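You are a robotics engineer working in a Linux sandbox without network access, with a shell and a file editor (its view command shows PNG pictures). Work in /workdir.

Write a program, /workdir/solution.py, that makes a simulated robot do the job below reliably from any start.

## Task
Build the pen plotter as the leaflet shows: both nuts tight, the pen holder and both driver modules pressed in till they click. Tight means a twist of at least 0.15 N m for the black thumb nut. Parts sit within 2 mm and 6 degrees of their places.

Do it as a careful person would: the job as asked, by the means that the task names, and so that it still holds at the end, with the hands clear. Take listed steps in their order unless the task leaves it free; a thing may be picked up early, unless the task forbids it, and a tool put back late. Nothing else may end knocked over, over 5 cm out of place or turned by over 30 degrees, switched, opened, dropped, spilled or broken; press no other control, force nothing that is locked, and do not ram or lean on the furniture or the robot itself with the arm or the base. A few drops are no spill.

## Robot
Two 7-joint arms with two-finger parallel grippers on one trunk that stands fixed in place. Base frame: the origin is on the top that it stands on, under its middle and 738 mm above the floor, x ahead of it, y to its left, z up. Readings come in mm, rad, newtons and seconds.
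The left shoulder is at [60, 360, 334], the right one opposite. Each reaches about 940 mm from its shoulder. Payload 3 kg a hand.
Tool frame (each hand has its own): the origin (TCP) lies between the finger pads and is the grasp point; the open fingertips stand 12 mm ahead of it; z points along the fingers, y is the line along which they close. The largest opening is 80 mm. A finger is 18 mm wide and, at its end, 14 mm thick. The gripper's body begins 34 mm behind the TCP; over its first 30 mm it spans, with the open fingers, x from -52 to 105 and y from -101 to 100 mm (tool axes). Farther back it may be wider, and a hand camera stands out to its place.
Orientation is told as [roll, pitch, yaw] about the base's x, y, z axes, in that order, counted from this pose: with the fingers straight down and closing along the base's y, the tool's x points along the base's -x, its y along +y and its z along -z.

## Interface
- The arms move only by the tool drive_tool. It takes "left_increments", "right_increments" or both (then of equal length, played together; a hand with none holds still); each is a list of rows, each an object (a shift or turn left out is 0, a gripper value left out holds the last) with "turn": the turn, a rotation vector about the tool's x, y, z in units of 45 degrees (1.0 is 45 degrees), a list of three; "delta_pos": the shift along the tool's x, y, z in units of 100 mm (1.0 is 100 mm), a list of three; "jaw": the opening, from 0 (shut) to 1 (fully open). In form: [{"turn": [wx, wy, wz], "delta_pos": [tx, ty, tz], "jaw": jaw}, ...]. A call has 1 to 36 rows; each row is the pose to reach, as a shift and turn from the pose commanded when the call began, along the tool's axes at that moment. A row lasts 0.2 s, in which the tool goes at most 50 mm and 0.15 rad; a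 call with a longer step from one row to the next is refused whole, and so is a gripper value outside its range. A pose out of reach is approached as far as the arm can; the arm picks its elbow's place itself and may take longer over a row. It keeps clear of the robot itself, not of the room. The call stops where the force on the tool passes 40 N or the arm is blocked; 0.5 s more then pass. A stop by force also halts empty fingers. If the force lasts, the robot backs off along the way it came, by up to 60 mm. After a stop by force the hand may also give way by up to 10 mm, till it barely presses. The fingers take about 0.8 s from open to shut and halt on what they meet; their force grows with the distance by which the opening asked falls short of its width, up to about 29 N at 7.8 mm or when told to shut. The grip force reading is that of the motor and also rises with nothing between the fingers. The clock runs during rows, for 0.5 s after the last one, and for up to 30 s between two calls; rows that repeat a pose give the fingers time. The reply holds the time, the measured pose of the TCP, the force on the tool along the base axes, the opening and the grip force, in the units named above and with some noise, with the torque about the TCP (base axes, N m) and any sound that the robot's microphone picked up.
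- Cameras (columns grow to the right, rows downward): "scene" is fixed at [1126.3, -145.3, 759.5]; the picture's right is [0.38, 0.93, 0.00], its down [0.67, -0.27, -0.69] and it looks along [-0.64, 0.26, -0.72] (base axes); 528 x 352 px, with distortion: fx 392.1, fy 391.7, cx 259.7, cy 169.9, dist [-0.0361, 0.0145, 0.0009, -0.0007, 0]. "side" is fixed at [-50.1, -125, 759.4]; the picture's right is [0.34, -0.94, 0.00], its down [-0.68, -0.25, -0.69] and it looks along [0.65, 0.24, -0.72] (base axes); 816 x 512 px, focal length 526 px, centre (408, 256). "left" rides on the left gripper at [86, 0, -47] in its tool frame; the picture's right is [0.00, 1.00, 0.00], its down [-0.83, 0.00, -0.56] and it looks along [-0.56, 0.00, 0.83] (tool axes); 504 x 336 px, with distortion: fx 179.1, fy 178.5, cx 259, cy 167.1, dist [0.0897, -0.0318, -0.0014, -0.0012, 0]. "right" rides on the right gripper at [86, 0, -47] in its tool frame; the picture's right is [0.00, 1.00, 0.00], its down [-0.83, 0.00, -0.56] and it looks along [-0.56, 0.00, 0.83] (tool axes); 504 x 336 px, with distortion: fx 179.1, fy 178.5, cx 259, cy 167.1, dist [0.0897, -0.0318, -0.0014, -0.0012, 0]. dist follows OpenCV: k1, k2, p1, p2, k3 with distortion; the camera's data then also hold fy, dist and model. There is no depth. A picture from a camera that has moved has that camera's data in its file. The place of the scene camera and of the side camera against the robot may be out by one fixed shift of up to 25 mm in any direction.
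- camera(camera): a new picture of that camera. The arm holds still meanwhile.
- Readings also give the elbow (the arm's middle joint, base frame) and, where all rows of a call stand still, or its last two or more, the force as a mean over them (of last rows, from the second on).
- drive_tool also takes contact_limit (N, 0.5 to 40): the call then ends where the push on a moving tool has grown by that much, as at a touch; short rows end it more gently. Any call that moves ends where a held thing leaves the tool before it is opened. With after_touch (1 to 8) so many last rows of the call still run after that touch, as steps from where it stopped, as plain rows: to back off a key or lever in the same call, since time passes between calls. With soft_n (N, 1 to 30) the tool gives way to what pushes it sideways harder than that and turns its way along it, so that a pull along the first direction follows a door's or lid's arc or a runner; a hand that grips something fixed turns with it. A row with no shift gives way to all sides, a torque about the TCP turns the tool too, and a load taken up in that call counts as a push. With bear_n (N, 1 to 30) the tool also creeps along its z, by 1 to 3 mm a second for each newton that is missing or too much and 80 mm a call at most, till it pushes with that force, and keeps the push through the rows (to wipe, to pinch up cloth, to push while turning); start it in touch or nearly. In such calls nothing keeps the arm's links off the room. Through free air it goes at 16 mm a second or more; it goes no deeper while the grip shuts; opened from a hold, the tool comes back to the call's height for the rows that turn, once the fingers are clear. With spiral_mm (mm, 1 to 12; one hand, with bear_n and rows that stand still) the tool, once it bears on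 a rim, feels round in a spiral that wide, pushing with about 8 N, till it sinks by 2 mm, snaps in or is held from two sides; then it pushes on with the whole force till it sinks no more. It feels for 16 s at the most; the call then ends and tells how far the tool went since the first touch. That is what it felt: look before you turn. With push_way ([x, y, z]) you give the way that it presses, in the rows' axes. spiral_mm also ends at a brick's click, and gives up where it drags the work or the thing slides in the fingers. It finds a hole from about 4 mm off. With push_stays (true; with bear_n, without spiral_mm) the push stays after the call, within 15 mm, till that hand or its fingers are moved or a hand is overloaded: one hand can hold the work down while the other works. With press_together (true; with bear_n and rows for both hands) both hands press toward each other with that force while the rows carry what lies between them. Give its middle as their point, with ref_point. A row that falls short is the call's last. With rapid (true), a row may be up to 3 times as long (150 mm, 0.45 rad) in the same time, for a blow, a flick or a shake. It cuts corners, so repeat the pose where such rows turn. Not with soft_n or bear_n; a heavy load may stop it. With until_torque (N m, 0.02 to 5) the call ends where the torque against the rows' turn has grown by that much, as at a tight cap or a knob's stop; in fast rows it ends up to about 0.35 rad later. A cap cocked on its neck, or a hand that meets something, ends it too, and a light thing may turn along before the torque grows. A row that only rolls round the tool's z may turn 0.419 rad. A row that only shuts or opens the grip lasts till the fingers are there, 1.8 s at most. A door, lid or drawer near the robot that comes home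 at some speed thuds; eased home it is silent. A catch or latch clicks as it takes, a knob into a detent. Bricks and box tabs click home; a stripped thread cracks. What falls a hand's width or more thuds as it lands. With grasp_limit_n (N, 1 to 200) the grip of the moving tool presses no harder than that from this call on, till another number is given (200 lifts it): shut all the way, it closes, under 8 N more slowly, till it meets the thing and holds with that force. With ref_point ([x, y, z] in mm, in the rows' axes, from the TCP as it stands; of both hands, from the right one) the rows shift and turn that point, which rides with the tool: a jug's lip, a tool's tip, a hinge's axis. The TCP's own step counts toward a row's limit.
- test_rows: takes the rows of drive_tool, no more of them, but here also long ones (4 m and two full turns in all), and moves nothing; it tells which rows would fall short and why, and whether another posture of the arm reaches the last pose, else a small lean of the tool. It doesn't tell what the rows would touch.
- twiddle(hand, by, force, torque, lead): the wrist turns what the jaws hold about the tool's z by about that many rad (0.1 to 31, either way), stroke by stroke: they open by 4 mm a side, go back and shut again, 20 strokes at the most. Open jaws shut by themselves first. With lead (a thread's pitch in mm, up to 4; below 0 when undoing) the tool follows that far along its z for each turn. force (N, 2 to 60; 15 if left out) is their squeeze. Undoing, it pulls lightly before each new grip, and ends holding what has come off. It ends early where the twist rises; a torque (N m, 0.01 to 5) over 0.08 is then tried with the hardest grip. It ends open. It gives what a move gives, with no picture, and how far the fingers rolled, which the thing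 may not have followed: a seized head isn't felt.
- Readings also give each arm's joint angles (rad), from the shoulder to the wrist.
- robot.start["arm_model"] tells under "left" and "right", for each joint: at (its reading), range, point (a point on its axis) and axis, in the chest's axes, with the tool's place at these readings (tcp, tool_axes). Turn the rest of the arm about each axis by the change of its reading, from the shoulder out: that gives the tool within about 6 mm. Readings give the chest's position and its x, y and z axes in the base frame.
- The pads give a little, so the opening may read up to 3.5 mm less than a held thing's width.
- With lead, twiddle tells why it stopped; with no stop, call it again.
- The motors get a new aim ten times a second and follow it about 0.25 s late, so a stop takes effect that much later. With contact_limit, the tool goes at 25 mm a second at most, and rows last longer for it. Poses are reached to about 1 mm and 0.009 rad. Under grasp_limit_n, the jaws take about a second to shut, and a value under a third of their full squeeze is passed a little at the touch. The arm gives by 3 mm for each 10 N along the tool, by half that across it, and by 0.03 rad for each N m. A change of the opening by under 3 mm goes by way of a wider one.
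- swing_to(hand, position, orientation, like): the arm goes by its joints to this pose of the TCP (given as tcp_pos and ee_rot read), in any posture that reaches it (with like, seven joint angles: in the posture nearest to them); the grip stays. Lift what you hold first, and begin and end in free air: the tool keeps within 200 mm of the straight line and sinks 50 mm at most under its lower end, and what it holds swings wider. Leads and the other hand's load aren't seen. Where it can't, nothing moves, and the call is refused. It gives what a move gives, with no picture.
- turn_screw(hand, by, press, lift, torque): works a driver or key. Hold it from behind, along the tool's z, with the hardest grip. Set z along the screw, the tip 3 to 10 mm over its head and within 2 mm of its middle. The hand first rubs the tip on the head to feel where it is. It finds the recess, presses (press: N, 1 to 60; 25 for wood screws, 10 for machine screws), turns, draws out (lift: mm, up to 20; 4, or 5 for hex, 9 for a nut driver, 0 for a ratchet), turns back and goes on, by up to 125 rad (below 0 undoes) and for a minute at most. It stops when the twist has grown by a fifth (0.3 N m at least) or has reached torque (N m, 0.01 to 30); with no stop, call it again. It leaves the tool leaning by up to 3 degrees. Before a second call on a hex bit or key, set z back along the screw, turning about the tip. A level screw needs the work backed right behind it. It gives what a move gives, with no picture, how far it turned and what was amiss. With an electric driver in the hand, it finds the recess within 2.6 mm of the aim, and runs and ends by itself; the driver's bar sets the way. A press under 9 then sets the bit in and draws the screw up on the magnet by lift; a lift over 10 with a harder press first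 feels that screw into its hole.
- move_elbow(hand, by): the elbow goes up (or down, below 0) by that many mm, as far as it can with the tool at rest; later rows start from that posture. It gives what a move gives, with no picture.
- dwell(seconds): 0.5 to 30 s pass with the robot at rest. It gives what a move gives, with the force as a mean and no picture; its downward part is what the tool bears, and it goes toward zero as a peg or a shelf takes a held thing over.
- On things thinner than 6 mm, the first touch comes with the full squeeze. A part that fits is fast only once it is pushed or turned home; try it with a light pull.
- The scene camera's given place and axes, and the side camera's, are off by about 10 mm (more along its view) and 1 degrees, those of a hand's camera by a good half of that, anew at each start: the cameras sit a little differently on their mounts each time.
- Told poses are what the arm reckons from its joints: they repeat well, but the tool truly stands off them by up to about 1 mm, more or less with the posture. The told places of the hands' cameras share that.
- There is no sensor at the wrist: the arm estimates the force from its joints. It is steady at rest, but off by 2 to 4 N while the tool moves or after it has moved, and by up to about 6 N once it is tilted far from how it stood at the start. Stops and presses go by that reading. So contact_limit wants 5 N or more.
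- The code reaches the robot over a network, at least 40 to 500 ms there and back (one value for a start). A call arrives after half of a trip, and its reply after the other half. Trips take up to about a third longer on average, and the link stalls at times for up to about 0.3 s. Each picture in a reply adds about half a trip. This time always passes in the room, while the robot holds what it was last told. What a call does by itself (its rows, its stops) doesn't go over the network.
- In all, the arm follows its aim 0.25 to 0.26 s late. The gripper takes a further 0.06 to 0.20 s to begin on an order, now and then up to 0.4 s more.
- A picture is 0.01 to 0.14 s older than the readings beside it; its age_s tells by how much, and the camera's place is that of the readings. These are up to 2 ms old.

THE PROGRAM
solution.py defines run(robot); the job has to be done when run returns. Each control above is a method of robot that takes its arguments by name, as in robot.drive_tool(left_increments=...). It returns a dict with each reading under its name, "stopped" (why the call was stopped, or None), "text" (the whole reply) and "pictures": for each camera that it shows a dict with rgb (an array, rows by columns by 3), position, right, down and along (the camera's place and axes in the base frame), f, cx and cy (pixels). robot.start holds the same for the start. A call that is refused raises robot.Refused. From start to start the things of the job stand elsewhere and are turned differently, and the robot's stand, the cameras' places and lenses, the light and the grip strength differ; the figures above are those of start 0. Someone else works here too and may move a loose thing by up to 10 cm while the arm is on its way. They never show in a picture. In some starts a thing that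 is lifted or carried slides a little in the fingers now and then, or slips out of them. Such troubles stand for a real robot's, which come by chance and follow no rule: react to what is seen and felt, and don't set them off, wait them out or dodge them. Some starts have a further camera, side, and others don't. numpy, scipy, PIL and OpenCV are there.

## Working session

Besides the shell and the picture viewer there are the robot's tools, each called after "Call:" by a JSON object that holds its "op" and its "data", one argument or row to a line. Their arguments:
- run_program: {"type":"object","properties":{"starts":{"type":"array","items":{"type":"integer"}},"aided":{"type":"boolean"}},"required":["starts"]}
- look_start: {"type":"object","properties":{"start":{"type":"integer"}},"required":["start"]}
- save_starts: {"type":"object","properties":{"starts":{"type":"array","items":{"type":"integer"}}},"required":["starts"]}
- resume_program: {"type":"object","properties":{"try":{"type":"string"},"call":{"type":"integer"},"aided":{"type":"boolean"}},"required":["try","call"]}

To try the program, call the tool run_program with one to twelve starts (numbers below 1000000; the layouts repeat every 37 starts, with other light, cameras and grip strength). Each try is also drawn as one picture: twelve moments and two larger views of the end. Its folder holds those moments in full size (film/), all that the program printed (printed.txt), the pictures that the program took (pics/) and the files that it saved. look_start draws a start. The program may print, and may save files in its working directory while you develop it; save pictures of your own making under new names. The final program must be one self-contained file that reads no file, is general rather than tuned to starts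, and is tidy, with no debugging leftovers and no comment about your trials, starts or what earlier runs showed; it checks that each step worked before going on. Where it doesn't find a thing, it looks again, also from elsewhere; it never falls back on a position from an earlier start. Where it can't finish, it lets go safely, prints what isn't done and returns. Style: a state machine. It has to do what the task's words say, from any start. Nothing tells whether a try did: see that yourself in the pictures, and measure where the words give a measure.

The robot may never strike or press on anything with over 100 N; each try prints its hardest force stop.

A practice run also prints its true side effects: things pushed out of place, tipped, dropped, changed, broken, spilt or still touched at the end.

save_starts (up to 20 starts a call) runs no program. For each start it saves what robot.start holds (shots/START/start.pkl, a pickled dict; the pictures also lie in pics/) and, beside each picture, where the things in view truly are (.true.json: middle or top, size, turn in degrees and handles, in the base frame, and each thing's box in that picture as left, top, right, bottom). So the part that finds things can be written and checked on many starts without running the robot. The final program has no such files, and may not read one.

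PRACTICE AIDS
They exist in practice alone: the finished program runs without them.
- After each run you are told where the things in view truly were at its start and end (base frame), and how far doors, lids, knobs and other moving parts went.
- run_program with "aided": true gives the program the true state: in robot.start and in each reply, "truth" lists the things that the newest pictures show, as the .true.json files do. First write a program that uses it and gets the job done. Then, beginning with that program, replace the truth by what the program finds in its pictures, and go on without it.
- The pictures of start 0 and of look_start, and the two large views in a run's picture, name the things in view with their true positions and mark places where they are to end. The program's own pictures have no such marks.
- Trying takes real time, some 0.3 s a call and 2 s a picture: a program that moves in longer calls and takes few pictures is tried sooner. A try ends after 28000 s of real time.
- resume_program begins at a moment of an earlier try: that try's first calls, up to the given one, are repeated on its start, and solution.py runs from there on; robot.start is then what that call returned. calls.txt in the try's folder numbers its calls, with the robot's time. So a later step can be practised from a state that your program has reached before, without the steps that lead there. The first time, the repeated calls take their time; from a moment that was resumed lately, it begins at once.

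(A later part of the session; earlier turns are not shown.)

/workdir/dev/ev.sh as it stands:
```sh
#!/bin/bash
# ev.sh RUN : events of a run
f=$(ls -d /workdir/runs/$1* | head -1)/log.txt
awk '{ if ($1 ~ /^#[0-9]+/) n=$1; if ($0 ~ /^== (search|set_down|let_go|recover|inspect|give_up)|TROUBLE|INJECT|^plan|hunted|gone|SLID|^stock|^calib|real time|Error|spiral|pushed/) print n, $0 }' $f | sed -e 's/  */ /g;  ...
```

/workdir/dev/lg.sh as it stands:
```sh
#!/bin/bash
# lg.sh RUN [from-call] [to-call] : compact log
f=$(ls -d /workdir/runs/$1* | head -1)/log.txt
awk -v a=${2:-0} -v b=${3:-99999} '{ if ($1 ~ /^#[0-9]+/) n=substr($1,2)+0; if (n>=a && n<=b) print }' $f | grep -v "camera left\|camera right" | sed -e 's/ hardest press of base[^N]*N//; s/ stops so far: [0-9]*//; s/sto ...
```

```bash
cd /workdir; cat src/j_plan.py; cat src/h_grips.py
```

```text
# ----------------------------------------------------------------------------
# Planning: which part is moved next, where to, and by which grip
# ----------------------------------------------------------------------------

AWKWARD = 35
DRAG_PITCHES = (0, 20, -20, 40, -40)


@dataclass
class Plan:
    """A move of a part. At both ends a symmetric part counts as turned about its own axis."""
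    part: Thing
    step: Step
    arm: Arm
    grip: Grip
    cost: float
    source_turn: float = 0
    target_turn: float = 0


class Mover:
    """Plans the moves of one part, as if the `absent` things weren't there. Grips that failed before cost more."""

    def __init__(self, bench, part, setbacks, *absent, cramped=False):
        self.bench, self.part, self.kind, self.cramped = bench, part, part.kind, cramped
        self.setbacks = [plan for plan in setbacks if plan.part is part]
        self.cloud = bench.cloud(part, *absent)
        self.pickups = {}

    @cached_property
    def free_grips(self):
        return free_grips(self.kind, self.part.T, self.cramped)

    @cached_property
    def room(self):
        relief = Relief(self.cloud, 0)
        return relief, relief.room(0), relief.room(40)

    def handicap(self, arm, grip):
        earlier = [apart(plan.grip.tool, grip.tool) for plan in self.setbacks
                   if plan.arm is arm and plan.grip.plumb == grip.plumb]
        return grip.cost + 25 * (arm.side == 'right') + sum(5 + 20 * (mm < 4 and angle < 5) for mm, angle in earlier)

    def stance(self, arm, T, grip, turns):
        """The least cost of holding the part in the pose T by a grip, and the turn that gives it."""
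        return min((stance_cost(arm, T @ pose(yaw=turn) @ grip.tool, grip, self.cloud), turn) for turn in turns)

    def pickup(self, arm, grip):
        key = arm.side, id(grip)
        if key not in self.pickups:
            self.pickups[key] = self.stance(arm, self.part.T, grip, self.kind.turns(self.part.T) if grip.plumb else [0])
        return self.pickups[key]

    def direct(self, step, arms, source=None):
        """The best plan straight to a step's seat from where the part lies, or from `source`; None if there is none."""
        seat, best = self.bench.seat(step), None
        if source is not None or self.kind.stands(self.part.T):
            grips = plumb_grips(self.kind)
        else:
            grips = [grip for grip in (self.free_grips if self.kind is PEN else [])
                     if lean_of(grip.tool @ DOWN) < 75 and grip.tool[2, 3] > step.stroke]
        for arm, grip in itertools.product(arms, grips):
            lean = lean_of(grip.tool @ DOWN)
            cost, bound = self.handicap(arm, grip) + 0.2 * max(0, lean - 45), best.cost if best else np.inf
            if cost >= bound or step.fastening == 'screw' and lean > 1:
                continue
            pickup = (self.pickup(arm, grip) if source is None
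                      else self.stance(arm, source, grip, self.kind.turns(source)))
            if cost + pickup[0] < bound:
                delivery = self.stance(arm, seat, grip, self.kind.turns(seat))
                if cost + pickup[0] + delivery[0] < bound:
                    best = Plan(self.part, step, arm, grip, cost + pickup[0] + delivery[0], pickup[1], delivery[1])
        return best

    def spots(self, T, count):
        """Costs and poses for the part on bare mat, as shifts of T, those with most room to topple in first."""
        relief, from_any, from_tall = self.room
        outline = np.vstack([apply(N, self.kind.cloud) for N in (T, self.kind.toppled(T))])[:, :2]
        centre = apply(T, self.kind.middle)[:2]
        places = grid_of((280, 760, -120, 330), 0, 20).reshape(-1, 3)[:, :2]
        room = from_any[relief.cells(places[:, None] + np.unique(np.round((outline - centre) / 8), axis=0) * 8)].min(1)
        from_tall = from_tall[relief.cells(places)]
        on_mat = -outside(self.bench.mat, places[:, None] + farthest_apart(outline, 8) - centre).max(1)
        costs = (0.25 * (130 - from_tall).clip(0) + 0.5 * (45 - room).clip(0) + 0.2 * (50 - on_mat).clip(0) +
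                 0.02 * norm(places - self.part.middle[:2], axis=1) + 0.2 * (norm(places - HUB, axis=1) - 200).clip(0))
        chosen = []
        for k in np.argsort(costs):
            if len(chosen) < count and min(room[k] - 6, on_mat[k]) > 12:
                chosen += [k] * all(norm(places[k] - places[j]) > 50 for j in chosen)
        return [(costs[k], shifted(T, (*(places[k] - centre), 0))) for k in chosen]

    def stopover(self, arms, yaw, suits):
        """A plan that takes a standing part to a spot on the mat that `suits`, or None."""
        for _, spot in self.spots(pose(z=MAT_TOP, yaw=yaw), 8):
            plan = self.direct(Step('stopover', self.kind, None, spot, 0), arms)
            if plan and suits(spot):
                return plan
        return None

    def landing(self, arm, grip, start, bound=np.inf):
        """The best plan, of a cost under `bound`, to lay the part on the mat from a grip at the tool pose `start`."""
        options = []
        for cost, T in itertools.islice(landings(self.kind, grip), 0, 6, 5):
            for heading in range(0, 360, 30) if cost < bound else ():
                options += [(cost + 0.4 * more, spot) for more, spot in self.spots(pose(yaw=heading) @ T, 3)]
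        best = None
        for cost, spot in sorted(options, key=lambda option: option[0]):
            tool = spot @ grip.tool
            cost += 0.02 * abs(arm.heading(tool) - arm.heading(start))
            cost += sum(5 * (apart(plan.step.seat, spot)[0] < 40) for plan in self.setbacks)
            cost += stance_cost(arm, tool, grip, self.cloud) if cost < bound else 0
            if cost < bound and reachable(arm, arm.line(raised(start, 100), raised(tool, 100), 30), self.cloud):
                best, bound = Plan(self.part, Step('landing', self.kind, None, spot, 0), arm, grip, cost), cost
        return best

    def righting(self, arms):
        """The best plan to take the part as it lies to the mat, as nearly upright as one move can; or None."""
        options = [(self.handicap(arm, grip), next(landings(self.kind, grip), [np.inf])[0], arm, grip)
                   for grip in self.free_grips for arm in arms]
        best, bound, tried = None, np.inf, 0
        for cost, least, arm, grip in sorted(options, key=lambda option: option[0] + option[1]):
            if cost + least + 10 >= bound or tried == (5 if best else 15):
                break
            cost += self.pickup(arm, grip)[0]
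            if cost + least + 10 < bound:
                tried += 1
                plan = self.landing(arm, grip, self.part.T @ grip.tool, bound - cost)
                if plan:
                    best, bound = plan, cost + plan.cost
        return best

    def slides(self):
        """The longest level shift that nothing bars the part from, in each direction; those to most room first."""
        part, relief = self.part, self.room[0]
        points, centre = apply(part.T, self.kind.shape.probes), apply(part.T, self.kind.balance)
        foot = points[:, 2].min()
        room = relief.room(foot + 4).clip(0, 45) + 0.5 * relief.room(foot + 40).clip(0, 110)
        near = [thing for thing in self.bench.known(part)
                if norm(thing.middle - centre) < 80 + thing.kind.size / 2 + self.kind.size]
        options = []
        for way in (pose(yaw=angle + yaw_of(self.bench.base.T))[:3, 0] for angle in np.arange(0, 360, 22.5)):
            rolls_off = self.kind.symmetry == ROUND and outside(self.bench.mat, (centre + 250 * way)[:2]) > 0
            gains = []
            for slide in np.outer(range(5, 71, 5), way):
                if outside(self.bench.mat, (centre + slide)[:2]) > -20 or any(
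                        thing.kind.room.distances(apply(inv(thing.T), points + slide + Z)).min() < -1 for thing in near):
                    break
                gains.append((room[relief.cells(centre + slide)] - 0.1 * norm(slide) - 15 * rolls_off, slide))
            options += sorted(gains[1:], key=lambda gain: gain[0])[-1:]
        return [slide for _, slide in sorted(options, key=lambda option: -option[0])]

    def presses(self):
        """Poses of the shut hand that set its fingertips on the part, the most upright first."""
        points, centre = apply(self.part.T, self.kind.cloud), apply(self.part.T, self.kind.balance)
        ends = farthest_apart(points * (1, 1, 0), 2) - centre
        spots = centre + np.vstack([0 * Z, 0.4 * ends, 0.7 * ends][:3 if self.kind.size > 40 else 1])
        for pitch, spot, heading in itertools.product(DRAG_PITCHES, spots, range(0, 360, 15)):
            top = points[norm((points - spot)[:, :2], axis=1) < 10, 2].max(initial=0)
            tool = hand_pose(*spot[:2], top, heading + yaw_of(self.bench.base.T), pitch)
            yield tool @ pose(x=9.5 * np.sign(pitch), z=-12)

    def drag(self, arms):
        """A plan to drag the part under the fingertips toward more room, or None."""
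        earlier = [plan.step.seat for plan in self.setbacks if plan.step.name == 'drag']
        slides = [slide for slide in self.slides()
                  if all(apart(T, shifted(self.part.T, slide))[0] > 15 for T in earlier)]
        starts = []
        for tool, arm in itertools.product(self.presses(), arms):
            grip = Grip(inv(self.part.T) @ tool, 0, play=0)
            if stance_cost(arm, tool, grip, self.cloud) < np.inf:
                starts.append((arm, tool, grip))
        for share, slide, (arm, tool, grip) in itertools.product((1, 0.5), slides, starts):
            stroke = [shifted(tool, share * slide * k / 5) for k in range(5, 0, -1)]
            if all(hand_clearance(T, hand_shape(0), self.cloud) > 2 for T in stroke):
                if stance_cost(arm, stroke[0], grip, self.cloud) < np.inf:
                    return Plan(self.part, Step('drag', self.kind, None, shifted(self.part.T, share * slide), 0), arm, grip, 0)
        return None


def next_move(bench, left, right, step, setbacks):
    """The plan for a step's part: to its seat if that is handy, else to the mat, else a neighbour's out of the way."""
    arms, pen = [left, right], bench.of_kind(PEN)[0]
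    loose = [thing for thing in bench.known(*bench.plotter()) if thing.kind.pinches]
    strays = [thing for thing in loose if BASE.shape.distances(
        apply(inv(bench.base.T), apply(thing.T, thing.kind.cloud)) * (1, 1, 0)).min() < 3]
    parts = [thing for thing in loose if thing.kind is step.kind]
    if step.kind is MODULE and pen.T is not None:
        parts.sort(key=lambda part: norm(part.middle - pen.middle))
    parts = ([part for part in parts if bench.has_entered(step, part.T)] or
             [part for part in parts if part in strays or not part.kind.stands(part.T)] or parts)
    for stray in strays:
        plan = None if stray in parts else retrieval(bench, stray, arms, setbacks)
        if plan:
            return plan
    movers = [Mover(bench, part, setbacks) for part in parts]
    direct = [plan for plan in (mover.direct(step, [left]) for mover in movers) if plan]
    if step.kind is not MODULE:
        direct.sort(key=lambda plan: plan.cost)
    if direct and (direct[0].cost < AWKWARD or step.kind is PEN or bench.has_entered(step, direct[0].part.T)):
        return direct[0]
    for mover in movers:
        plan = detour(mover, step, arms)
        if plan:
            return plan
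    for part in parts:
        plan = clearing(bench, part, loose, step, arms, setbacks)
        if plan:
            return plan
    return direct[0] if direct else next(filter(None, (retrieval(bench, p, arms, setbacks) for p in parts)), None)


def retrieval(bench, part, arms, setbacks):
    """A plan that gets a part out of a bad place: by a firm grip, by any grip at all, or by dragging."""
    mover = Mover(bench, part, setbacks)
    return mover.righting(arms) or Mover(bench, part, setbacks, cramped=True).righting(arms) or mover.drag(arms)


def detour(mover, step, arms):
    """A plan that brings a part to a place on the mat from which it can go to its seat."""
    part, later = mover.part, Mover(mover.bench, mover.part, [])
    if not part.kind.stands(part.T):
        return mover.righting(arms)
    if part.kind.rest is not ON_MAT:
        return None
    return mover.stopover(arms, yaw_of(mover.bench.seat(step)),
                          lambda spot: norm((spot - part.T)[:3, 3]) > 15 and later.direct(step, arms[:1], spot))


def clearing(bench, part, loose, step, arms, setbacks):
    """A plan that takes a loose neighbour out of the way of the fingers."""
    near = [thing for thing in loose if thing is not part and thing.kind.rest is ON_MAT
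            and norm(thing.middle - part.middle) < 120 + thing.kind.size / 2]
    near.sort(key=lambda thing: norm(thing.middle - part.middle))
    for absent in [[thing] for thing in near] + list(itertools.combinations(near, 2)):
        mover = Mover(bench, part, setbacks, *absent)
        if part.kind.stands(part.T):
            plan = mover.direct(step, arms[:1])
            helps = plan and plan.cost < AWKWARD
        else:
            helps = any(mover.pickup(arms[0], grip)[0] < np.inf for grip in mover.free_grips)
        for thing in absent if helps else ():
            mover = Mover(bench, thing, setbacks)
            plan = (mover.stopover(arms, yaw_of(thing.T), lambda spot: norm(spot[:3, 3] - part.middle) > 130)
                    if thing.kind.stands(thing.T) else mover.righting(arms))
            if plan:
                return plan
    return None


# ----------------------------------------------------------------------------
# Grips: from above for a part that stands, and from any side for one that has fallen
# ----------------------------------------------------------------------------

PLAY = 10
ARM_RADIUS = 60
PLUMB_PITCHES = (0, 7, -7, 13, -13, 19, -19, 26, -26, 34, 42)
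FREE_PITCHES = (-35, -25, -15, 0, 15, 30, 45, 55)
CRAMPED_PITCHES = (-55, -45, -35, -25, -15, -7, 0, 7, 15, 25, 35, 45, 55, 65)
PAD = np.array(list(itertools.product(np.arange(-8, 8.1, 2), [0], np.arange(-4, 10.1, 2))))
FINGER = np.array(list(itertools.product(np.arange(-12, 12.1, 2), [0], np.arange(-34, 14.1, 2))))
TILTS = np.array([(pitch, roll) for roll in range(-40, 41, 10) for pitch in range(-90, 106, 5)])
ATTITUDES = np.array([pose(roll=roll) @ hand_pose(0, 0, 0, 0, pitch) for pitch, roll in TILTS])
LONGEST_FALL = 14


@dataclass
class Grip:
    """The tool's pose in a part's frame. A plumb grip is approached from straight above, others along the fingers."""
    tool: np.ndarray
    width: float
    cost: float = 0
    plumb: bool = False
    play: float = PLAY

    @property
    def opening(self):
        return min(FULL_OPEN, self.width + self.play)

    def away(self, tool):
        return Z if self.plumb else -tool[:3, 2]


@cache
def plumb_grips(kind):
    """The grips on a part that stands, the handiest first."""
    grips = []
    for pinch, pitch in itertools.product(kind.pinches, PLUMB_PITCHES):
        heading, angle = 90 * (pinch.across == 'x'), np.radians(pitch)
        headings = (heading, heading - 180) if kind.symmetry == 360 else (heading,)
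        for (rank, shift), floor, heading in itertools.product(enumerate(pinch.shifts), pinch.floors, headings):
            height = floor + 12 * np.cos(angle) + 9.5 * abs(np.sin(angle))
            x, y = pinch.centre + shift * (Y if pinch.across == 'x' else X)[:2]
            tool = hand_pose(x, y, pinch.height, heading, pitch) @ pose(z=(pinch.height - height) / np.cos(angle))
            cost = pinch.cost + 1.5 * rank + 2.5 * (floor - pinch.floors[0]) + abs(pitch) * (0.4 if pitch > 0 else 0.6)
            grips.append(Grip(tool, pinch.width, cost, True))
    return sorted(grips, key=lambda grip: grip.cost)


def hand_depths(opening, downs):
    """How far the fingers, and the rest of hand and wrist, need room along directions in the tool frame."""
    boxes = hand_shape(opening).boxes
    depths = (boxes[:, :, None] * downs).max(1).sum(-1)
    return depths[:4].max(0) + 1.3, np.maximum(depths[4:].max(0) + 4, downs @ WRIST + ARM_RADIUS + 15)


def closing_ways(kind, T, slope):
    """The directions, not far from level, along which fingers may close on a part in the pose T."""
    axes = T[:3, :3].T
    if kind.symmetry == ROUND:
        level = np.degrees(np.arctan2(T[2, 1], T[2, 0]))
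        axes = [axes[2]] + [(T @ pose(yaw=level + turn))[:3, 1] for turn in (0, 30, 150)]
    return [sign * axis for axis in axes for sign in (1, -1) if abs(axis[2]) < slope]


class Flanks:
    """The two sides of a part that fingers meet when they close along the y of the frame F (in the part's)."""

    def __init__(self, kind, F):
        corners = apply(inv(F), kind.corners)[:, ::2]
        self.low, self.high = corners.min(0), corners.max(0)
        xs, zs = np.meshgrid(*map(np.arange, self.low - 1.5, self.high + 2), indexing='ij')
        cells = apply(F, np.c_[xs.ravel(), 0 * xs.ravel(), zs.ravel()])
        self.heights = np.array([1e5 * (1 - kind.shape.depths(eye, cells - eye).min(0)).reshape(xs.shape)
                                 for eye in apply(F, (1e5 * Y, -1e5 * Y))]).clip(-1e3)

    def at(self, points):
        cells = np.clip(points[..., ::2] - self.low + 2, 0, np.array(self.heights.shape[1:]) - 1).astype(int)
        return self.heights[:, cells[..., 0], cells[..., 1]]


def free_grips(kind, T, cramped):
    """Grips that suit a part as it lies, the firmest first; many more of them where room is `cramped`."""
    slope, pitches, sections, play = (0.7, CRAMPED_PITCHES, 15, PLAY / 2) if cramped else (0.45, FREE_PITCHES, 5, PLAY)
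    grips, palm = [], hand_shape(0)
    palm.boxes = palm.boxes[4:]
    foot = apply(T, kind.corners)[:, 2].min()
    for closing in closing_ways(kind, T, slope):
        down = unit(closing * closing[2] - Z)
        F = inv(T) @ frame(np.c_[np.cross(closing, down), closing, down], apply(T, kind.balance))
        flanks = Flanks(kind, F)
        xs = np.r_[0, np.linspace(flanks.low[0] - 4, flanks.high[0] + 4, 15)]
        places = np.array(list(itertools.product(xs, [0], np.arange(flanks.low[1] - 11, flanks.high[1] - 11, 1)[:40])))
        stretches = np.minimum(sections - 1, sections * (places[:, 0] - xs[1]) // (xs[-1] - xs[1]))
        for pitch in pitches:
            turn = pose(pitch=pitch)
            tops = flanks.at(places[:, None] + apply(turn, FINGER)).max(2)
            touching = (flanks.at(places[:, None] + apply(turn, PAD)) > tops[..., None] - 0.5).all(0)
            widths, counts = tops.sum(0), np.maximum(touching.sum(1), 1)
            contacts = touching @ PAD / counts[:, None]
            costs = 90 / counts + 0.5 * norm(contacts - 3 * Z, axis=1) + 0.04 * abs(pitch)
            costs += 0.05 * norm(places + apply(turn, contacts), axis=1)
            tcps = places + np.outer((tops[0] - tops[1]) / 2, Y)
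            heights = apply(T @ F, tcps)[:, 2]
            valid = (counts >= 5) & (2 < widths) & (widths < FULL_OPEN - 8)
            fingers, body = hand_depths(widths[valid].max(initial=0) + play, -(T @ F @ turn)[2:3, :3])
            valid &= (heights - fingers > foot) & (heights - body > MAT_TOP)
            for stretch in range(sections):
                lowest = -np.inf
                for k in sorted(np.flatnonzero(valid & (stretches == stretch)), key=lambda k: costs[k])[:12]:
                    tool = F @ pose(*tcps[k]) @ turn
                    if heights[k] > lowest and palm.distances(apply(inv(tool), kind.cloud)).min() > 4:
                        grips.append(Grip(tool, widths[k], costs[k], play=play))
                        lowest = heights[k] + 2.5 if lowest < 0 else np.inf
    return sorted(grips, key=lambda grip: grip.cost)


def landings(kind, grip):
    """Poses over the origin in which to let go of a part, with their costs; the best leave it upright, gently."""
    gravity = -ATTITUDES[:, 2, :3]
    downs = gravity @ grip.tool[:3, :3].T
    rests = kind.settle(downs)
    balanced, settled = (((kind.corners - kind.balance) @ ways.T).max(0) for ways in (downs, rests))
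    falls = np.maximum(*hand_depths(grip.opening, gravity)) - balanced - downs @ (kind.balance - grip.tool[:3, 3])
    falls = falls.clip(0)
    upright = rests @ kind.settle(-Z[None])[0]
    leans = np.degrees(np.arccos(np.clip(np.abs(upright) if kind is SPACER else upright, -1, 1)))
    leans = ndimage.maximum_filter1d(leans.reshape(len(set(TILTS[:, 1])), -1), 3).ravel() * (kind is not PEN)
    costs = 25 * (leans > 10) + 0.3 * leans + 0.8 * (balanced - settled) + 2.5 * falls + np.abs(TILTS) @ (0.04, 0.1)
    for k in np.argsort(costs):
        if falls[k] < LONGEST_FALL:
            T = frame((ATTITUDES[k] @ inv(grip.tool))[:3, :3], Z * (MAT_TOP + falls[k] + balanced[k]))
            yield costs[k], T @ pose(*-kind.balance)
```

```bash
cd /workdir; for s in 4 6 7 12; do echo "=== $s"; dev/ev.sh 024_start$s | tail -45; done
```

```text
=== 4
#286 hunted gantry 0.90 [561.13 9.84 22.44] lean 16 yaw -11
#286 plan 8 gantry landing w36 from [590 2 28] h-12 p-0 r16 to [569 -40 23] h-0 p-5 lean 16 -> 1
#302 == search None
#315 hunted gantry 0.89 [539.8 -40.26 11.74] lean 0 yaw 0
#315 plan 1 gantry gantry w36 from [542 -40 15] h0 p-0 to [531 145 96] h1 p0
#336 plan 9 nut stopover w24 from [857 148 19] h180 p13 to [362 -0 19] h-15 p13
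#353 plan 6 nut left nut w24 from [360 0 17] h-15 p0 to [441 143 107] h-15 p0
#369 pushed 6.1 [-0.74 -0.1]
#373 plan 11 nut stopover w24 from [842 54 19] h-165 p19 to [362 -1 19] h-15 p19
#390 plan 5 nut right nut w24 from [360 0 17] h-15 p0 to [617 146 107] h-15 p0
#407 pushed 6.1 [0.25 -0.18]
#411 == search None
#424 hunted nut 0.90 [617.21 145.87 105.37] lean 1 yaw 1
#424 plan 0 nut right nut w24 from [617 146 113] h-15 p1 to [617 146 107] h-15 p0 lean 1 -> 0
#434 pushed 6.2 [-0.18 0.09]
#438 plan 13 motor gantry motor w18 from [197 64 23] h-67 p7 to [573 151 113] h-179 p7
#454 pushed 0.1 [-0.44 -0.01]
#458 plan 15 holder pen holder w22 from [735 218 35] h83 p26 to [524 133 119] h91 p26
#482 plan 0 pen pen w15 from [785 192 90] h-15 p0 to [524 96 135] h-15 p0
#491 INJECT pen 16 19
#493 TROUBLE the pen has left the fingers
#493 == recover pen
#495 == search None
#501 gone bed 0.34 1.00 [525.68 96.56 44.45]
#501 gone sled 0.45 0.85 [530.16 114.53 31.3]
#508 hunted pen 0.80 [564.45 37.73 28.02] lean 117 yaw 68
#508 == search None
#520 hunted bed 0.96 [545.41 96.61 42.55] lean 22 yaw 179
#520 == search None
#541 hunted sled 0.75 [530.34 113.91 30.96] lean 0 yaw 1
#541 == search None
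#558 hunted motor 0.43 [576.99 132.74 26.11] lean 138 yaw 142
#565 hunted motor 0.44 [600.61 168.43 8.49] lean 104 yaw -115
#591 hunted motor 0.54 [592.57 165.77 21.59] lean 20 yaw 179
#599 hunted motor 0.40 [564.86 176.09 9.03] lean 104 yaw 90
#599 == search None
#614 hunted motor 0.42 [565.94 172.42 7.8] lean 165 yaw 122
#621 hunted motor 0.51 [523.49 163.93 13.38] lean 141 yaw 174
#644 hunted motor 0.42 [573.01 118.78 27.21] lean 90 yaw 59
#654 hunted motor 0.46 [558.03 116.06 24.76] lean 103 yaw 179
#654 == search None
#667 hunted motor 0.47 [489.25 186.66 12.55] lean 131 yaw -75
#667 if self.n > 1200 or _time.time() - self.t0 > LIMIT: raise RuntimeError('development limit reached')
#667 RuntimeError: development limit reached
#667 real time 1708 cpu 526
=== 6
#18 stock 0.8669703872437358 [-4.91 -1.37 -1.83 0 -0.01 -0] []
#18 plan 11 sled sled w40 from [330 149 28] h6 p13 to [518 133 44] h8 p13
#36 plan 13 motor sled motor w18 from [296 5 28] h3 p7 to [528 201 52] h8 p7
#40 gone motor 0.26 1.00 [202.98 61.09 10.85]
#40 == search None
#47 plan 13 motor sled motor w18 from [297 6 28] h2 p7 to [529 201 52] h8 p7
#67 plan 6 bed paper bed w58 from [356 3 17] h4 p7 to [517 133 55] h8 p7
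#85 plan 10 controller controller w42 from [711 -21 17] h17 p-7 to [584 107 33] h8 p-7
#94 INJECT controller 9 14
#96 TROUBLE the controller has left the fingers
#96 == recover controller
#98 == search None
#110 hunted controller 0.27 [492.83 127.26 21.32] lean 58 yaw 98
#116 hunted controller 0.12 [746.98 187.28 125.76] lean 78 yaw 152
#132 == search None
#144 hunted controller 0.20 [521.42 131.82 26.83] lean 14 yaw 105
#150 hunted controller 0.40 [500.66 130.77 23.59] lean 64 yaw 100
#166 == search None
#178 hunted controller 0.15 [520.77 121.17 8.36] lean 180 yaw -73
#184 hunted controller 0.40 [519.66 133.12 23.11] lean 64 yaw -86
#205 hunted controller 0.45 [439.91 392.22 36.56] lean 76 yaw 165
#205 == give_up None
#206 real time 563 cpu 189
=== 7
#137 plan 6 bed paper bed w58 from [341 18 17] h-60 p7 to [548 152 55] h11 p7
#158 plan 10 controller controller w42 from [699 5 17] h39 p-7 to [617 130 33] h11 p-7
#162 == search None
#169 plan 12 controller controller w42 from [702 74 17] h41 p-7 to [617 130 33] h11 p-7
#190 plan 8 module right module w14 from [802 144 38] h-83 p13 to [637 137 54] h-79 p13
#199 INJECT right module 6 9
#201 TROUBLE the module has left the fingers
#201 == recover right module
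#203 == search None
#216 hunted module 0.89 [678 141.01 12.6] lean 0 yaw 10
#216 plan 5 module right module w14 from [754 141 38] h-84 p7 to [637 138 54] h-79 p7
#233 pushed 4.6 [0.45 0.41]
#234 #234 t=556 left=5 bear_n=10 push_way=[-0.12, 0.0, 0.99] spiral_mm=3 [636.9 138.7 53.5] [-0.1 6.7 -79.1] F [0.9 1.8 0.8] gap 13.2 the left tool went since the first t
#234 spiral -0.3 [-0.65 0.41]
#239 plan 8 module left module w13 from [679 141 28] h10 p7 to [609 134 53] h-169 p7
#248 INJECT left module 12 36
#250 TROUBLE the module has left the fingers
#250 == recover left module
#252 == search None
#264 hunted module 0.91 [712.24 191.36 9.88] lean 90 yaw 164
#264 plan 61 module landing w21 from [703 194 17] h164 p-7 to [375 -11 17] h120 p-5 lean 90 -> 90
#283 == search None
#302 hunted module 0.91 [379.48 -19.92 9.45] lean 90 yaw -60
#302 plan 16 module landing w20 from [385 -17 19] h-150 p-25 to [340 12 25] h-90 p55 lean 90 -> 10
#321 == search None
#341 hunted module 0.89 [340.59 16.95 12.49] lean 0 yaw -178
#341 plan 6 module left module w13 from [341 17 27] h2 p0 to [609 135 52] h11 p-0
#357 pushed 4.1 [0.41 -0.19]
#362 plan 10 spacer left spacer w20 from [246 130 62] h-30 p19 to [459 183 78] h-15 p19
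#382 plan 15 spacer right spacer w20 from [254 210 63] h-30 p34 to [635 216 79] h-15 p34
#402 plan 4 gantry gantry w36 from [538 15 17] h-8 p7 to [547 200 97] h11 p7
#422 plan 4 nut stopover w24 from [770 -14 18] h-15 p-7 to [659 0 18] h-15 p-7
#437 plan 2 nut left nut w24 from [660 0 17] h-15 p0 to [458 183 107] h-0 p-0
#453 pushed 5.8 [-0.19 0.46]
#457 plan 4 nut stopover w24 from [831 81 18] h-15 p-7 to [659 0 18] h-15 p-7
#473 plan 0 nut right nut w24 from [660 0 17] h-15 p0 to [630 216 107] h-15 p-0
#491 plan 23 motor gantry motor w18 from [191 145 25] h-94 p34 to [580 212 115] h-169 p34
#500 INJECT gantry motor 17 24
#502 TROUBLE the motor has left the fingers
#502 == recover gantry motor
#504 == search None
#517 hunted motor 0.53 [571.78 224.59 14.49] lean 143 yaw 180
#524 hunted motor 0.65 [468.93 178.05 10.46] lean 90 yaw 141
#524 == give_up None
#525 real time 1117 cpu 346
=== 12
#262 INJECT gantry 9 16
#264 TROUBLE the gantry has left the fingers
#264 == recover gantry
#266 == search None
#272 gone bed 0.40 1.00 [520.75 166.85 44.45]
#279 hunted gantry 0.56 [531.21 116.47 13.34] lean 173 yaw -4
#286 hunted gantry 0.54 [515.28 123.38 26.46] lean 124 yaw 176
#309 hunted gantry 0.56 [505.6 121.21 32.27] lean 136 yaw -4
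#318 hunted gantry 0.15 [499.69 10.09 11.9] lean 0 yaw -2
#318 == search None
#330 gone module 0.41 0.97 [581.31 144.13 37.5]
#330 hunted bed 0.15 [491.22 175.47 7.02] lean 174 yaw -71
#337 gone controller 0.30 0.87 [596.25 139.55 25.85]
#337 hunted bed 0.41 [479.84 76.71 43.09] lean 97 yaw -16
#360 gone sled 0.45 0.93 [525.5 185.15 31.3]
#360 hunted bed 0.50 [538.9 157.66 45.08] lean 146 yaw -10
#367 hunted bed 0.62 [522.11 148.9 53.76] lean 122 yaw 7
#367 == search None
#381 hunted controller 0.55 [590.54 160.88 9.79] lean 14 yaw -8
#390 hunted controller 0.42 [595.04 140.87 28.77] lean 122 yaw -3
#416 hunted controller 0.36 [598.11 140.55 19.45] lean 39 yaw -2
#422 hunted controller 0.41 [598.53 141.25 22.28] lean 37 yaw 14
#422 == search None
#436 hunted sled 0.77 [525.25 185.11 31.45] lean 0 yaw 5
#436 == search None
#450 hunted module 0.84 [609.91 147.02 37.65] lean 0 yaw 7
#450 == search None
#462 hunted module 0.65 [581.34 143.89 38.47] lean 0 yaw 5
#462 == search None
#477 hunted motor 0.78 [537.59 208.86 35.17] lean 1 yaw 6
#477 plan 0 module drag w0 from [610 147 60] h36 p-0 to [656 109 60] h36 p-0
#480 gone bed 0.27 1.00 [522.11 148.9 53.76]
#480 == search None
#493 hunted bed 0.57 [526.05 149.64 52.07] lean 118 yaw 85
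#500 hunted bed 0.57 [525.34 152.78 50.71] lean 130 yaw 83
#522 hunted bed 0.46 [550.74 172.1 44.74] lean 93 yaw 112
#528 hunted bed 0.53 [526.57 150.87 57.75] lean 122 yaw -109
#528 == search None
#541 hunted bed 0.41 [452.31 77.43 43.06] lean 89 yaw -147
#547 hunted bed 0.43 [523.67 145.95 42.41] lean 116 yaw 26
#570 gone sled 0.42 0.93 [525.51 185.23 31.3]
#570 hunted bed 0.59 [524.22 151.08 49.17] lean 52 yaw -3
#570 if self.n > 1200 or _time.time() - self.t0 > LIMIT: raise RuntimeError('development limit reached')
#570 RuntimeError: development limit reached
#570 real time 1705 cpu 583
```

```bash
cd /workdir; dev/lg.sh 024_start6 85 118 | cut -c1-220; cat dev/z.py; cat src/f_hunt.py
```

```text
 plotter 0.82 [-0.13 0.03 -0.06] slack [0. -0. -0.62]
 seated paper bed 0.89 1.00 [0.48 0.94 0.03]
== choose paper bed
plan 10 left controller controller w 42 [-7.17 0. 14.57] turns 0 0 from [711. -21. 17.] h17 p-7 r0 to [584. 107. 33.] h8 p-7 r-0 lean 0 -> 0
== approach controller
 #86 t=199 left=15 [711.2 -21.2 115.5] [0.3 -6.7 17.2] F [0.1 -0.9 -2.1] gap 79.5
 elbow -14 [0.63 0.87 -0.12 1.35 -0. 0.86 0.86]
 check controller 0.74 1.00 [718.03 -18.43 2.] 17.6
 #88 t=201 left=5 [711.1 -20.5 42.8] [0.2 -6.8 17.7] F [1.2 -0.5 -0.8] gap 79.5
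 check controller 0.84 1.00 [718.43 -17.7 2.] 17.3
 #90 t=202 left=2 [712. -19.5 42.8] [0.2 -6.8 17.7] F [0.2 -1.9 -1.] gap 51.4
== grasp controller
 #91 t=204 left=7 cl=6.0 [711.7 -19.3 16.8] [0. -7.1 17.4] F [0.6 -2.2 -0.9] gap 51.4
 #92 t=206 left=1 [711.8 -19.3 17.] [0. -7.1 17.4] F [0.2 -2.2 -0.6] gap 41.1
 TRUE controller board [719.0, -17.0, 10.0] 17.0 0 [2.0, 18.0]
 gripped 0.81 [-0.03 0.38 -0.73 0.11 -0.02 0.66]
== lift controller
 #94 t=207 left=3 cl=15 [711.7 -19.3 28.1] [0. -7.1 17.4] F [0.5 0. -2.1] gap 41.1
 TRUE controller board [719.0, -17.0, 21.0] 17.0 0 [13.0, 29.0]
== carry controller
INJECT controller 9 14
 #96 t=211 left=14 [585.3 107.8 68.7] [-0.2 -7.2 7.6] F [0.9 -1.7 -0.9] gap 0.0
 TRUE plotter gantry [545.0, -18.0, 12.0] 12.0 0 [2.0, 22.0]
 TRUE controller board [603.0, 36.0, 10.0] 4.0 161 [-5.0, 24.0]
TROUBLE the controller has left the fingers
== recover controller
== back_off controller
 #97 t=213 left=1 [585.3 107.8 68.6] [-0.2 -7.2 7.5] F [1. -1.6 -0.7] gap 52.2
 #98 t=214 left=4 [584.9 107.5 98.5] [-0.2 -7.2 7.5] F [-0.4 -1.2 -0.9] gap 52.2
== choose None
== search None
 #99 t=217 left=7 [591.9 108.3 240.2] [0.2 0.2 -0.2] F [0.4 -0.2 -2.3] gap 79.9
 elbow -3 [0.5 0.22 -0.06 2.02 0.01 0.9 0.43]
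 #101 t=225 left=36 [620.8 157.4 232.7] [0.1 -14.8 -119.9] F [-0.2 -2. -2.] gap 79.9
 elbow 12 [0.12 0.29 0.17 1.95 0.24 0.98 -1.95]
 #103 t=231 left=24 [641.2 79.9 232.1] [-0.1 -15.3 149.9] F [1.2 -1.7 -1.8] gap 79.9
 elbow 30 [0.21 0.57 0.32 1.5 -0.18 1.37 -3.11]
 plotter 0.84 [-0.46 -0.71 -0.04] slack [0.1 -0.02 0.4]
 hunt controller -0.00 0 0.15 0.0 [514.91 133.31 8.42] [-0. -0. -1.]
 #105 t=241 left=11 [514.5 132.7 93.6] [0. -0.2 150.] F [0.4 0.3 -0.2] gap 79.9
 elbow 30 [0.12 0.34 0.32 2.36 -0.23 0.47 -3.04]
 #107 t=247 left=24 [515.3 133.8 92.9] [0.1 -0.3 -119.8] F [2. -1.1 -1.7] gap 79.9
 elbow 10 [0.35 0.32 0.11 2.37 -0.07 0.45 -1.59]
 #109 t=254 left=32 [514.8 133.5 93.2] [0.2 -0.1 0.2] F [1.1 -0.5 -1.9] gap 79.9
 elbow -16 [0.65 0.32 -0.18 2.37 0.12 0.46 0.38]
 plotter 0.82 [0.49 0.13 0.06] slack [0.06 -0.32 -0.51]
 hunt controller -0.07 -69 0.27 0.0 [492.83 127.26 21.32] [0. -0.85 0.53]
 hunted controller 0.27 [492.83 127.26 21.32] lean 58 yaw 98
 hunt controller -0.09 -25 0.08 0.0 [819.38 197.15 30.63] [-0.35 0.93 -0.06]
 #111 t=271 left=16 [819.1 196.6 115.2] [0.1 -0.1 0.1] F [-0.9 -0.8 -0.3] gap 79.9
 elbow -15 [0.31 1.02 -0.17 1.06 0.16 1.08 0.15]
 #113 t=279 left=36 [829.8 215.3 112.] [0.1 -15. -120.1] F [1.4 -0.9 -1.2] gap 79.9
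 elbow 11 [0.01 1.23 0.3 0.69 -0.04 1.34 -1.96]
 #115 t=284 left=21 [819.9 196.8 115.5] [0.2 0. -179.9] F [2.6 -1.5 -1.3] gap 79.9
 elbow 29 [0.02 1.04 0.33 1.04 -0.32 1.1 -2.8]
 hunt controller -0.20 -96 0.12 0.0 [746.98 187.28 125.76] [0.96 -0.19 0.2]
 hunted controller 0.12 [746.98 187.28 125.76] lean 78 yaw 152
 #117 t=295 left=36 [755.3 129.6 203.4] [0. 0. -41.2] F [0.9 0.6 1.1] gap 79.9
 #118 t=298 left=11 [736.4 110.1 223.4] [-0.2 -0.2 0.] F [0.4 -1.1 -0.7] gap 79.9
 elbow -16 [0.48 0.65 -0.16 1.42 0.11 1.08 0.29]
# z.py RUN x,y,z half calls... : zoomed crops round a 3D point
from off import *
from see import pics
run=glob.glob('/workdir/runs/'+sys.argv[1]+'*')[0]; P=pics(run); pt=np.array(list(map(float,sys.argv[2].split(',')))); h=int(sys.argv[3]); ims=[]
for n in sys.argv[4:]:
    v=View(picture(P[int(n)])); u,w=np.clip(v.project(pt[None])[0][0],0,(503,335)).astype(int)
    im=np.pad((255*(v.rgb/255)**0.7).astype(np.uint8)[:,:,::-1],((h,h),(h,h),(0,0)))[w:w+2*h,u:u+2*h][::-1,::-1]
    im=cv2.resize(im,(380,380),interpolation=cv2.INTER_CUBIC); cv2.putText(im,n,(4,16),0,0.6,(0,255,255),2); ims.append(im)
cv2.imwrite('/workdir/v/see.png',mont(ims,min(4,len(ims))))
# ----------------------------------------------------------------------------
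# Hunting: a part that has fallen may lie any way up, so many poses are bred against the pictures' colours
# ----------------------------------------------------------------------------

SILHOUETTE_POINTS = 70
TELLING = [COLOURS.index(colour) for colour in ('orange', 'brass', 'red')]
CLUE_LEEWAYS = {'white': (0, 0, 0.45), 'brass': (-0.1, -0.02, 0.2)}
BROOD = 24
NICHE = 50
GENERATIONS = ((400, 7.0), (250, 5.0), (160, 4.0), (110, 3.0), (80, 2.2), (50, 1.6), (30, 1.2), (20, 0.8), (14, 0.5))


def sphere(count):
    """Directions spread evenly over all sides."""
    height = 1 - (2 * np.arange(count) + 1) / count
    angle = np.pi * (3 - np.sqrt(5)) * np.arange(count)
    return np.c_[np.sqrt(1 - height ** 2)[:, None] * np.c_[np.cos(angle), np.sin(angle)], height]


SIDES = sphere(160)


@cache
def silhouettes(kind):
    """For each side that a part may be seen from: points (from its middle) that fill its outline, colours, area."""
    random, points, colours, areas = np.random.default_rng(0), [], [], []
    for side in SIDES:
        axes = np.linalg.svd((kind.cloud - kind.middle) @ (np.eye(3) - np.outer(side, side)), False)[2][:2]
        flat = (kind.cloud - kind.middle) @ axes.T
        eye = kind.middle + 2000 * side
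        rays = random.uniform(flat.min(0), flat.max(0), (12 * SILHOUETTE_POINTS, 2)) @ axes - 2000 * side
        colour, depth = kind.shape.paint(eye, rays)
        weights = (colour >= 0) * np.where(np.isin(colour, TELLING), 3, 1)
        hit = np.searchsorted(np.cumsum(weights), np.linspace(0.5, weights.sum() - 0.5, SILHOUETTE_POINTS))
        points.append(eye + rays[hit] * depth[hit, None] - kind.middle)
        colours.append(colour[hit])
        areas.append(np.ptp(flat, axis=0).prod() * weights.mean())
    return np.array(points, np.float32), np.array(colours), np.array(areas) / np.mean(areas)


class Clues:
    """For one view, where some colours show and the things that are known don't account for them."""

    def __init__(self, view, palette, known, mat):
        self.view, self.eye, self.to_camera = view, view.camera[:3, 3], inv(view.camera)
        rays = view.rays(2) @ view.camera[:3, :3].T
        depth = np.where(rays[:, 2] < -0.05, -(self.eye[2] + 2) / rays[:, 2], 1e4)
        off_mat = outside(mat, self.eye[:2] + rays[:, :2] * depth[:, None])
        expected, ignored = np.full(len(rays), COLOURS.index('mat')), off_mat > OFF_MAT
        for thing in known:
            N, way = inv(thing.T), thing.middle - self.eye
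            near = np.flatnonzero(norm(np.cross(rays, way), axis=1) < 0.9 * thing.kind.size * norm(rays, axis=1))
            colour, distance = thing.kind.room.paint(apply(N, self.eye), rays[near] @ N[:3, :3].T)
            front = distance < depth[near]
            expected[near[front]], depth[near[front]] = colour[front], distance[front]
            ignored[near[front]] = thing.kind is LEAFLET
        self.depth = depth.reshape((view.height + 1) // 2, -1)
        brightness = np.clip(60 * view.tones[..., 2] + 180, 0, 255).astype(np.uint8)
        steel = depth[expected == COLOURS.index('steel')]
        window = int(np.clip(25 * view.focal[0] / np.median(steel), 10, 40)) if len(steel) else 1
        plain = cv2.absdiff(brightness, cv2.medianBlur(brightness, 2 * window + 1)) < 8
        explained = self.grown(ignored) | self.grown(off_mat > -15) & (resemblance(view.tones, 'table') > -1)
        for index in np.unique(expected):
            name = COLOURS[index]
            alike = resemblance(view.tones, name, 0 if name == 'mat' else SHADE) > -0.5
            explained |= self.grown(expected == index) & alike & (plain if name == 'steel' else True)
        maps = [resemblance(view.tones, COLOURS[k], CLUE_LEEWAYS.get(COLOURS[k], (0, 0, 0.1))) for k in palette]
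        self.maps = np.dstack([np.where(m > 0, m * ~explained, 0.6 * m) * view.free for m in maps])

    def grown(self, cells):
        cells = cv2.dilate(cells.reshape(self.depth.shape).astype(np.uint8), np.ones((3, 3)))
        return cv2.resize(cells, (self.view.width, self.view.height), interpolation=cv2.INTER_NEAREST) > 0

    def read(self, points, layers, blur):
        """The clues at points in the camera's frame; those out of sight or behind something give none."""
        maps = cv2.GaussianBlur(self.maps, (0, 0), blur).reshape(self.maps.shape)
        uv, inside = self.view.pixels(points)
        u, v = (np.where(inside, uv[..., k] + 0.5, 0).astype(int) for k in (0, 1))
        return maps[v, u, layers] * (inside & (points[..., 2] < self.depth[v // 2, u // 2] + 6))


class Hunt:
    """Scores and breeds poses of one part. Many poses at once are kept as rotations and places of its middle."""

    def __init__(self, views, kind, known, mat, area, ruled_out=()):
        self.kind, self.mat, self.area, self.ruled_out = kind, mat, area, ruled_out
        self.points, colours, self.areas = silhouettes(kind)
        palette = np.unique(colours)
        self.layers = np.searchsorted(palette, colours)
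        self.clues = [Clues(view, palette, known, mat) for view in views]
        self.known, self.variety = known, (area[1] - area[0] > 300) * 1.5
        self.corners = farthest_apart(kind.corners, 20) - kind.middle

    def gaps(self, turns, middles):
        """How far each pose floats above the bench and the things on it; below 0 where it sinks into them."""
        corners = self.corners @ turns.transpose(0, 2, 1) + middles[:, None]
        gaps = corners[..., 2].min(1) - MAT_TOP * (outside(self.mat, middles[:, :2]) < 0)
        for thing in self.known:
            near = np.flatnonzero(norm(middles - thing.middle, axis=1) < 0.7 * (thing.kind.size + self.kind.size))
            distances = thing.kind.shape.distances(apply(inv(thing.T), corners[near].reshape(-1, 3)))
            gaps[near] = np.minimum(gaps[near], distances.reshape(-1, len(self.corners)).min(1))
        return gaps

    def likeness(self, turns, middles, blur):
        """How well each pose suits the clues."""
        total = 0
        for clues in self.clues:
            side = (np.einsum('nij,ni->nj', turns, clues.eye - middles) @ SIDES.T).argmax(1)
            seen = self.points[side] @ (clues.to_camera[:3, :3] @ turns).transpose(0, 2, 1)
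            seen += apply(clues.to_camera, middles)[:, None]
            pixel = norm(clues.eye - np.median(middles, 0)) / clues.view.focal[0]
            total += self.areas[side] * clues.read(seen, self.layers[side], max(0.5, blur / pixel)).mean(1)
        return total / len(self.clues)

    def scores(self, turns, middles, blur):
        afloat = np.maximum(0, np.abs(self.gaps(turns, middles)) - 1 - 2 * blur)
        return self.likeness(turns, middles, blur) - 0.05 * afloat - self.is_ruled_out(middles)

    def score(self, T, borne=False):
        """The score of one pose; `borne` says that something is known to hold the part there."""
        return (self.likeness if borne else self.scores)(T[None, :3, :3], apply(T, [self.kind.middle]), 0.3)[0]

    def is_ruled_out(self, points):
        places = np.reshape(self.ruled_out, (-1, 3))
        return (norm(points[:, None, :2] - places[:, :2], axis=2) < 10 + self.kind.size / 4).any(1)

    def settled(self, T):
        """The pose into which the part would sink from T on a level support."""
        turn, middle = self.kind.toppled(T)[:3, :3], apply(T, self.kind.middle)
        for _ in range(3):
            middle[2] -= self.gaps(turn[None], middle[None])[0]
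        return frame(turn, middle) @ pose(*-self.kind.middle)

    def distinct(self, turns, middles, order, count, spacing):
        """The first `count` poses of `order` that differ from each other."""
        marks = np.outer((-1, 1), Z) * self.kind.size / 2 if self.kind.symmetry == ROUND else self.corners[:4]
        places = marks @ turns[order].transpose(0, 2, 1) + middles[order, None]
        kept = []
        for k, place in enumerate(places):
            if len(kept) < count and (not kept or norm(places[kept] - place, axis=2).max(1).min() > spacing):
                kept.append(k)
        return order[kept]

    def crowding(self, middles, scores):
        """For each pose, how many better ones lie at about the same place."""
        _, places = np.unique(np.round(middles[:, :2] / NICHE) @ (1, 1000), return_inverse=True)
        order = np.lexsort((-scores, places))
        return (np.arange(len(order)) - np.searchsorted(places[order], places[order]))[np.argsort(order)]

    def seeds(self, count, random):
        """Poses turned at random, each with one of its points at a place that shows this point's colour."""
        cell = max(2.5, (self.area[1] - self.area[0]) / 170)
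        cells = np.vstack([grid_of(self.area, z, cell).reshape(-1, 3) for z in np.arange(4, TALLEST + 20, cell)])
        cells = cells[~self.is_ruled_out(cells)]
        anchors = random.integers(self.layers.size, size=count)
        layers, places = self.layers.ravel()[anchors], np.zeros((count, 3))
        for layer in np.unique(layers):
            support = np.mean([clues.read(apply(clues.to_camera, cells), layer, 1) for clues in self.clues], 0)
            support = np.maximum(support - cells[:, 2] / 1000, 1e-3) ** 5
            places[layers == layer] = random.choice(cells, (layers == layer).sum(), p=support / support.sum())
        turns = Rotation.random(count, random).as_matrix()
        return turns, places - np.einsum('nij,nj->ni', turns, self.points.reshape(-1, 3)[anchors])

    def breed(self):
        """Poses within the area that suit the clues, the best first."""
        random = np.random.default_rng(0)
        turns, middles = self.seeds(2 * GENERATIONS[0][0] * BROOD, random)
        scores = self.scores(turns, middles, 3)
        squares = (self.points ** 2).mean((0, 1))
        strides = np.r_[np.maximum(0.7, np.sqrt(squares) / 17), 0.9 / np.sqrt(squares.sum() - squares)]
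        for count, reach in GENERATIONS:
            order = np.argsort(self.variety * self.crowding(middles, scores) / count - scores)
            best = self.distinct(turns, middles, order[:2 * count], count, 4 + self.kind.size / 12)
            twists = random.normal(size=(len(best), BROOD, 6)) * random.uniform(0.1, 1, (len(best), BROOD, 1))
            twists *= (np.arange(BROOD) > 0)[:, None] * reach * strides
            middles = (middles[best, None] + twists[..., :3] @ turns[best].transpose(0, 2, 1)).reshape(-1, 3)
            turns = np.repeat(turns[best], BROOD, 0) @ Rotation.from_rotvec(twists[..., 3:].reshape(-1, 3)).as_matrix()
            scores = self.scores(turns, middles, 0.4 * reach)
            best = np.arange(len(best)) * BROOD + scores.reshape(-1, BROOD).argmax(1)
            scores, turns, middles = scores[best], turns[best], middles[best]
        return [frame(turns[k], middles[k]) @ pose(*-self.kind.middle) for k in np.argsort(-scores)]
```

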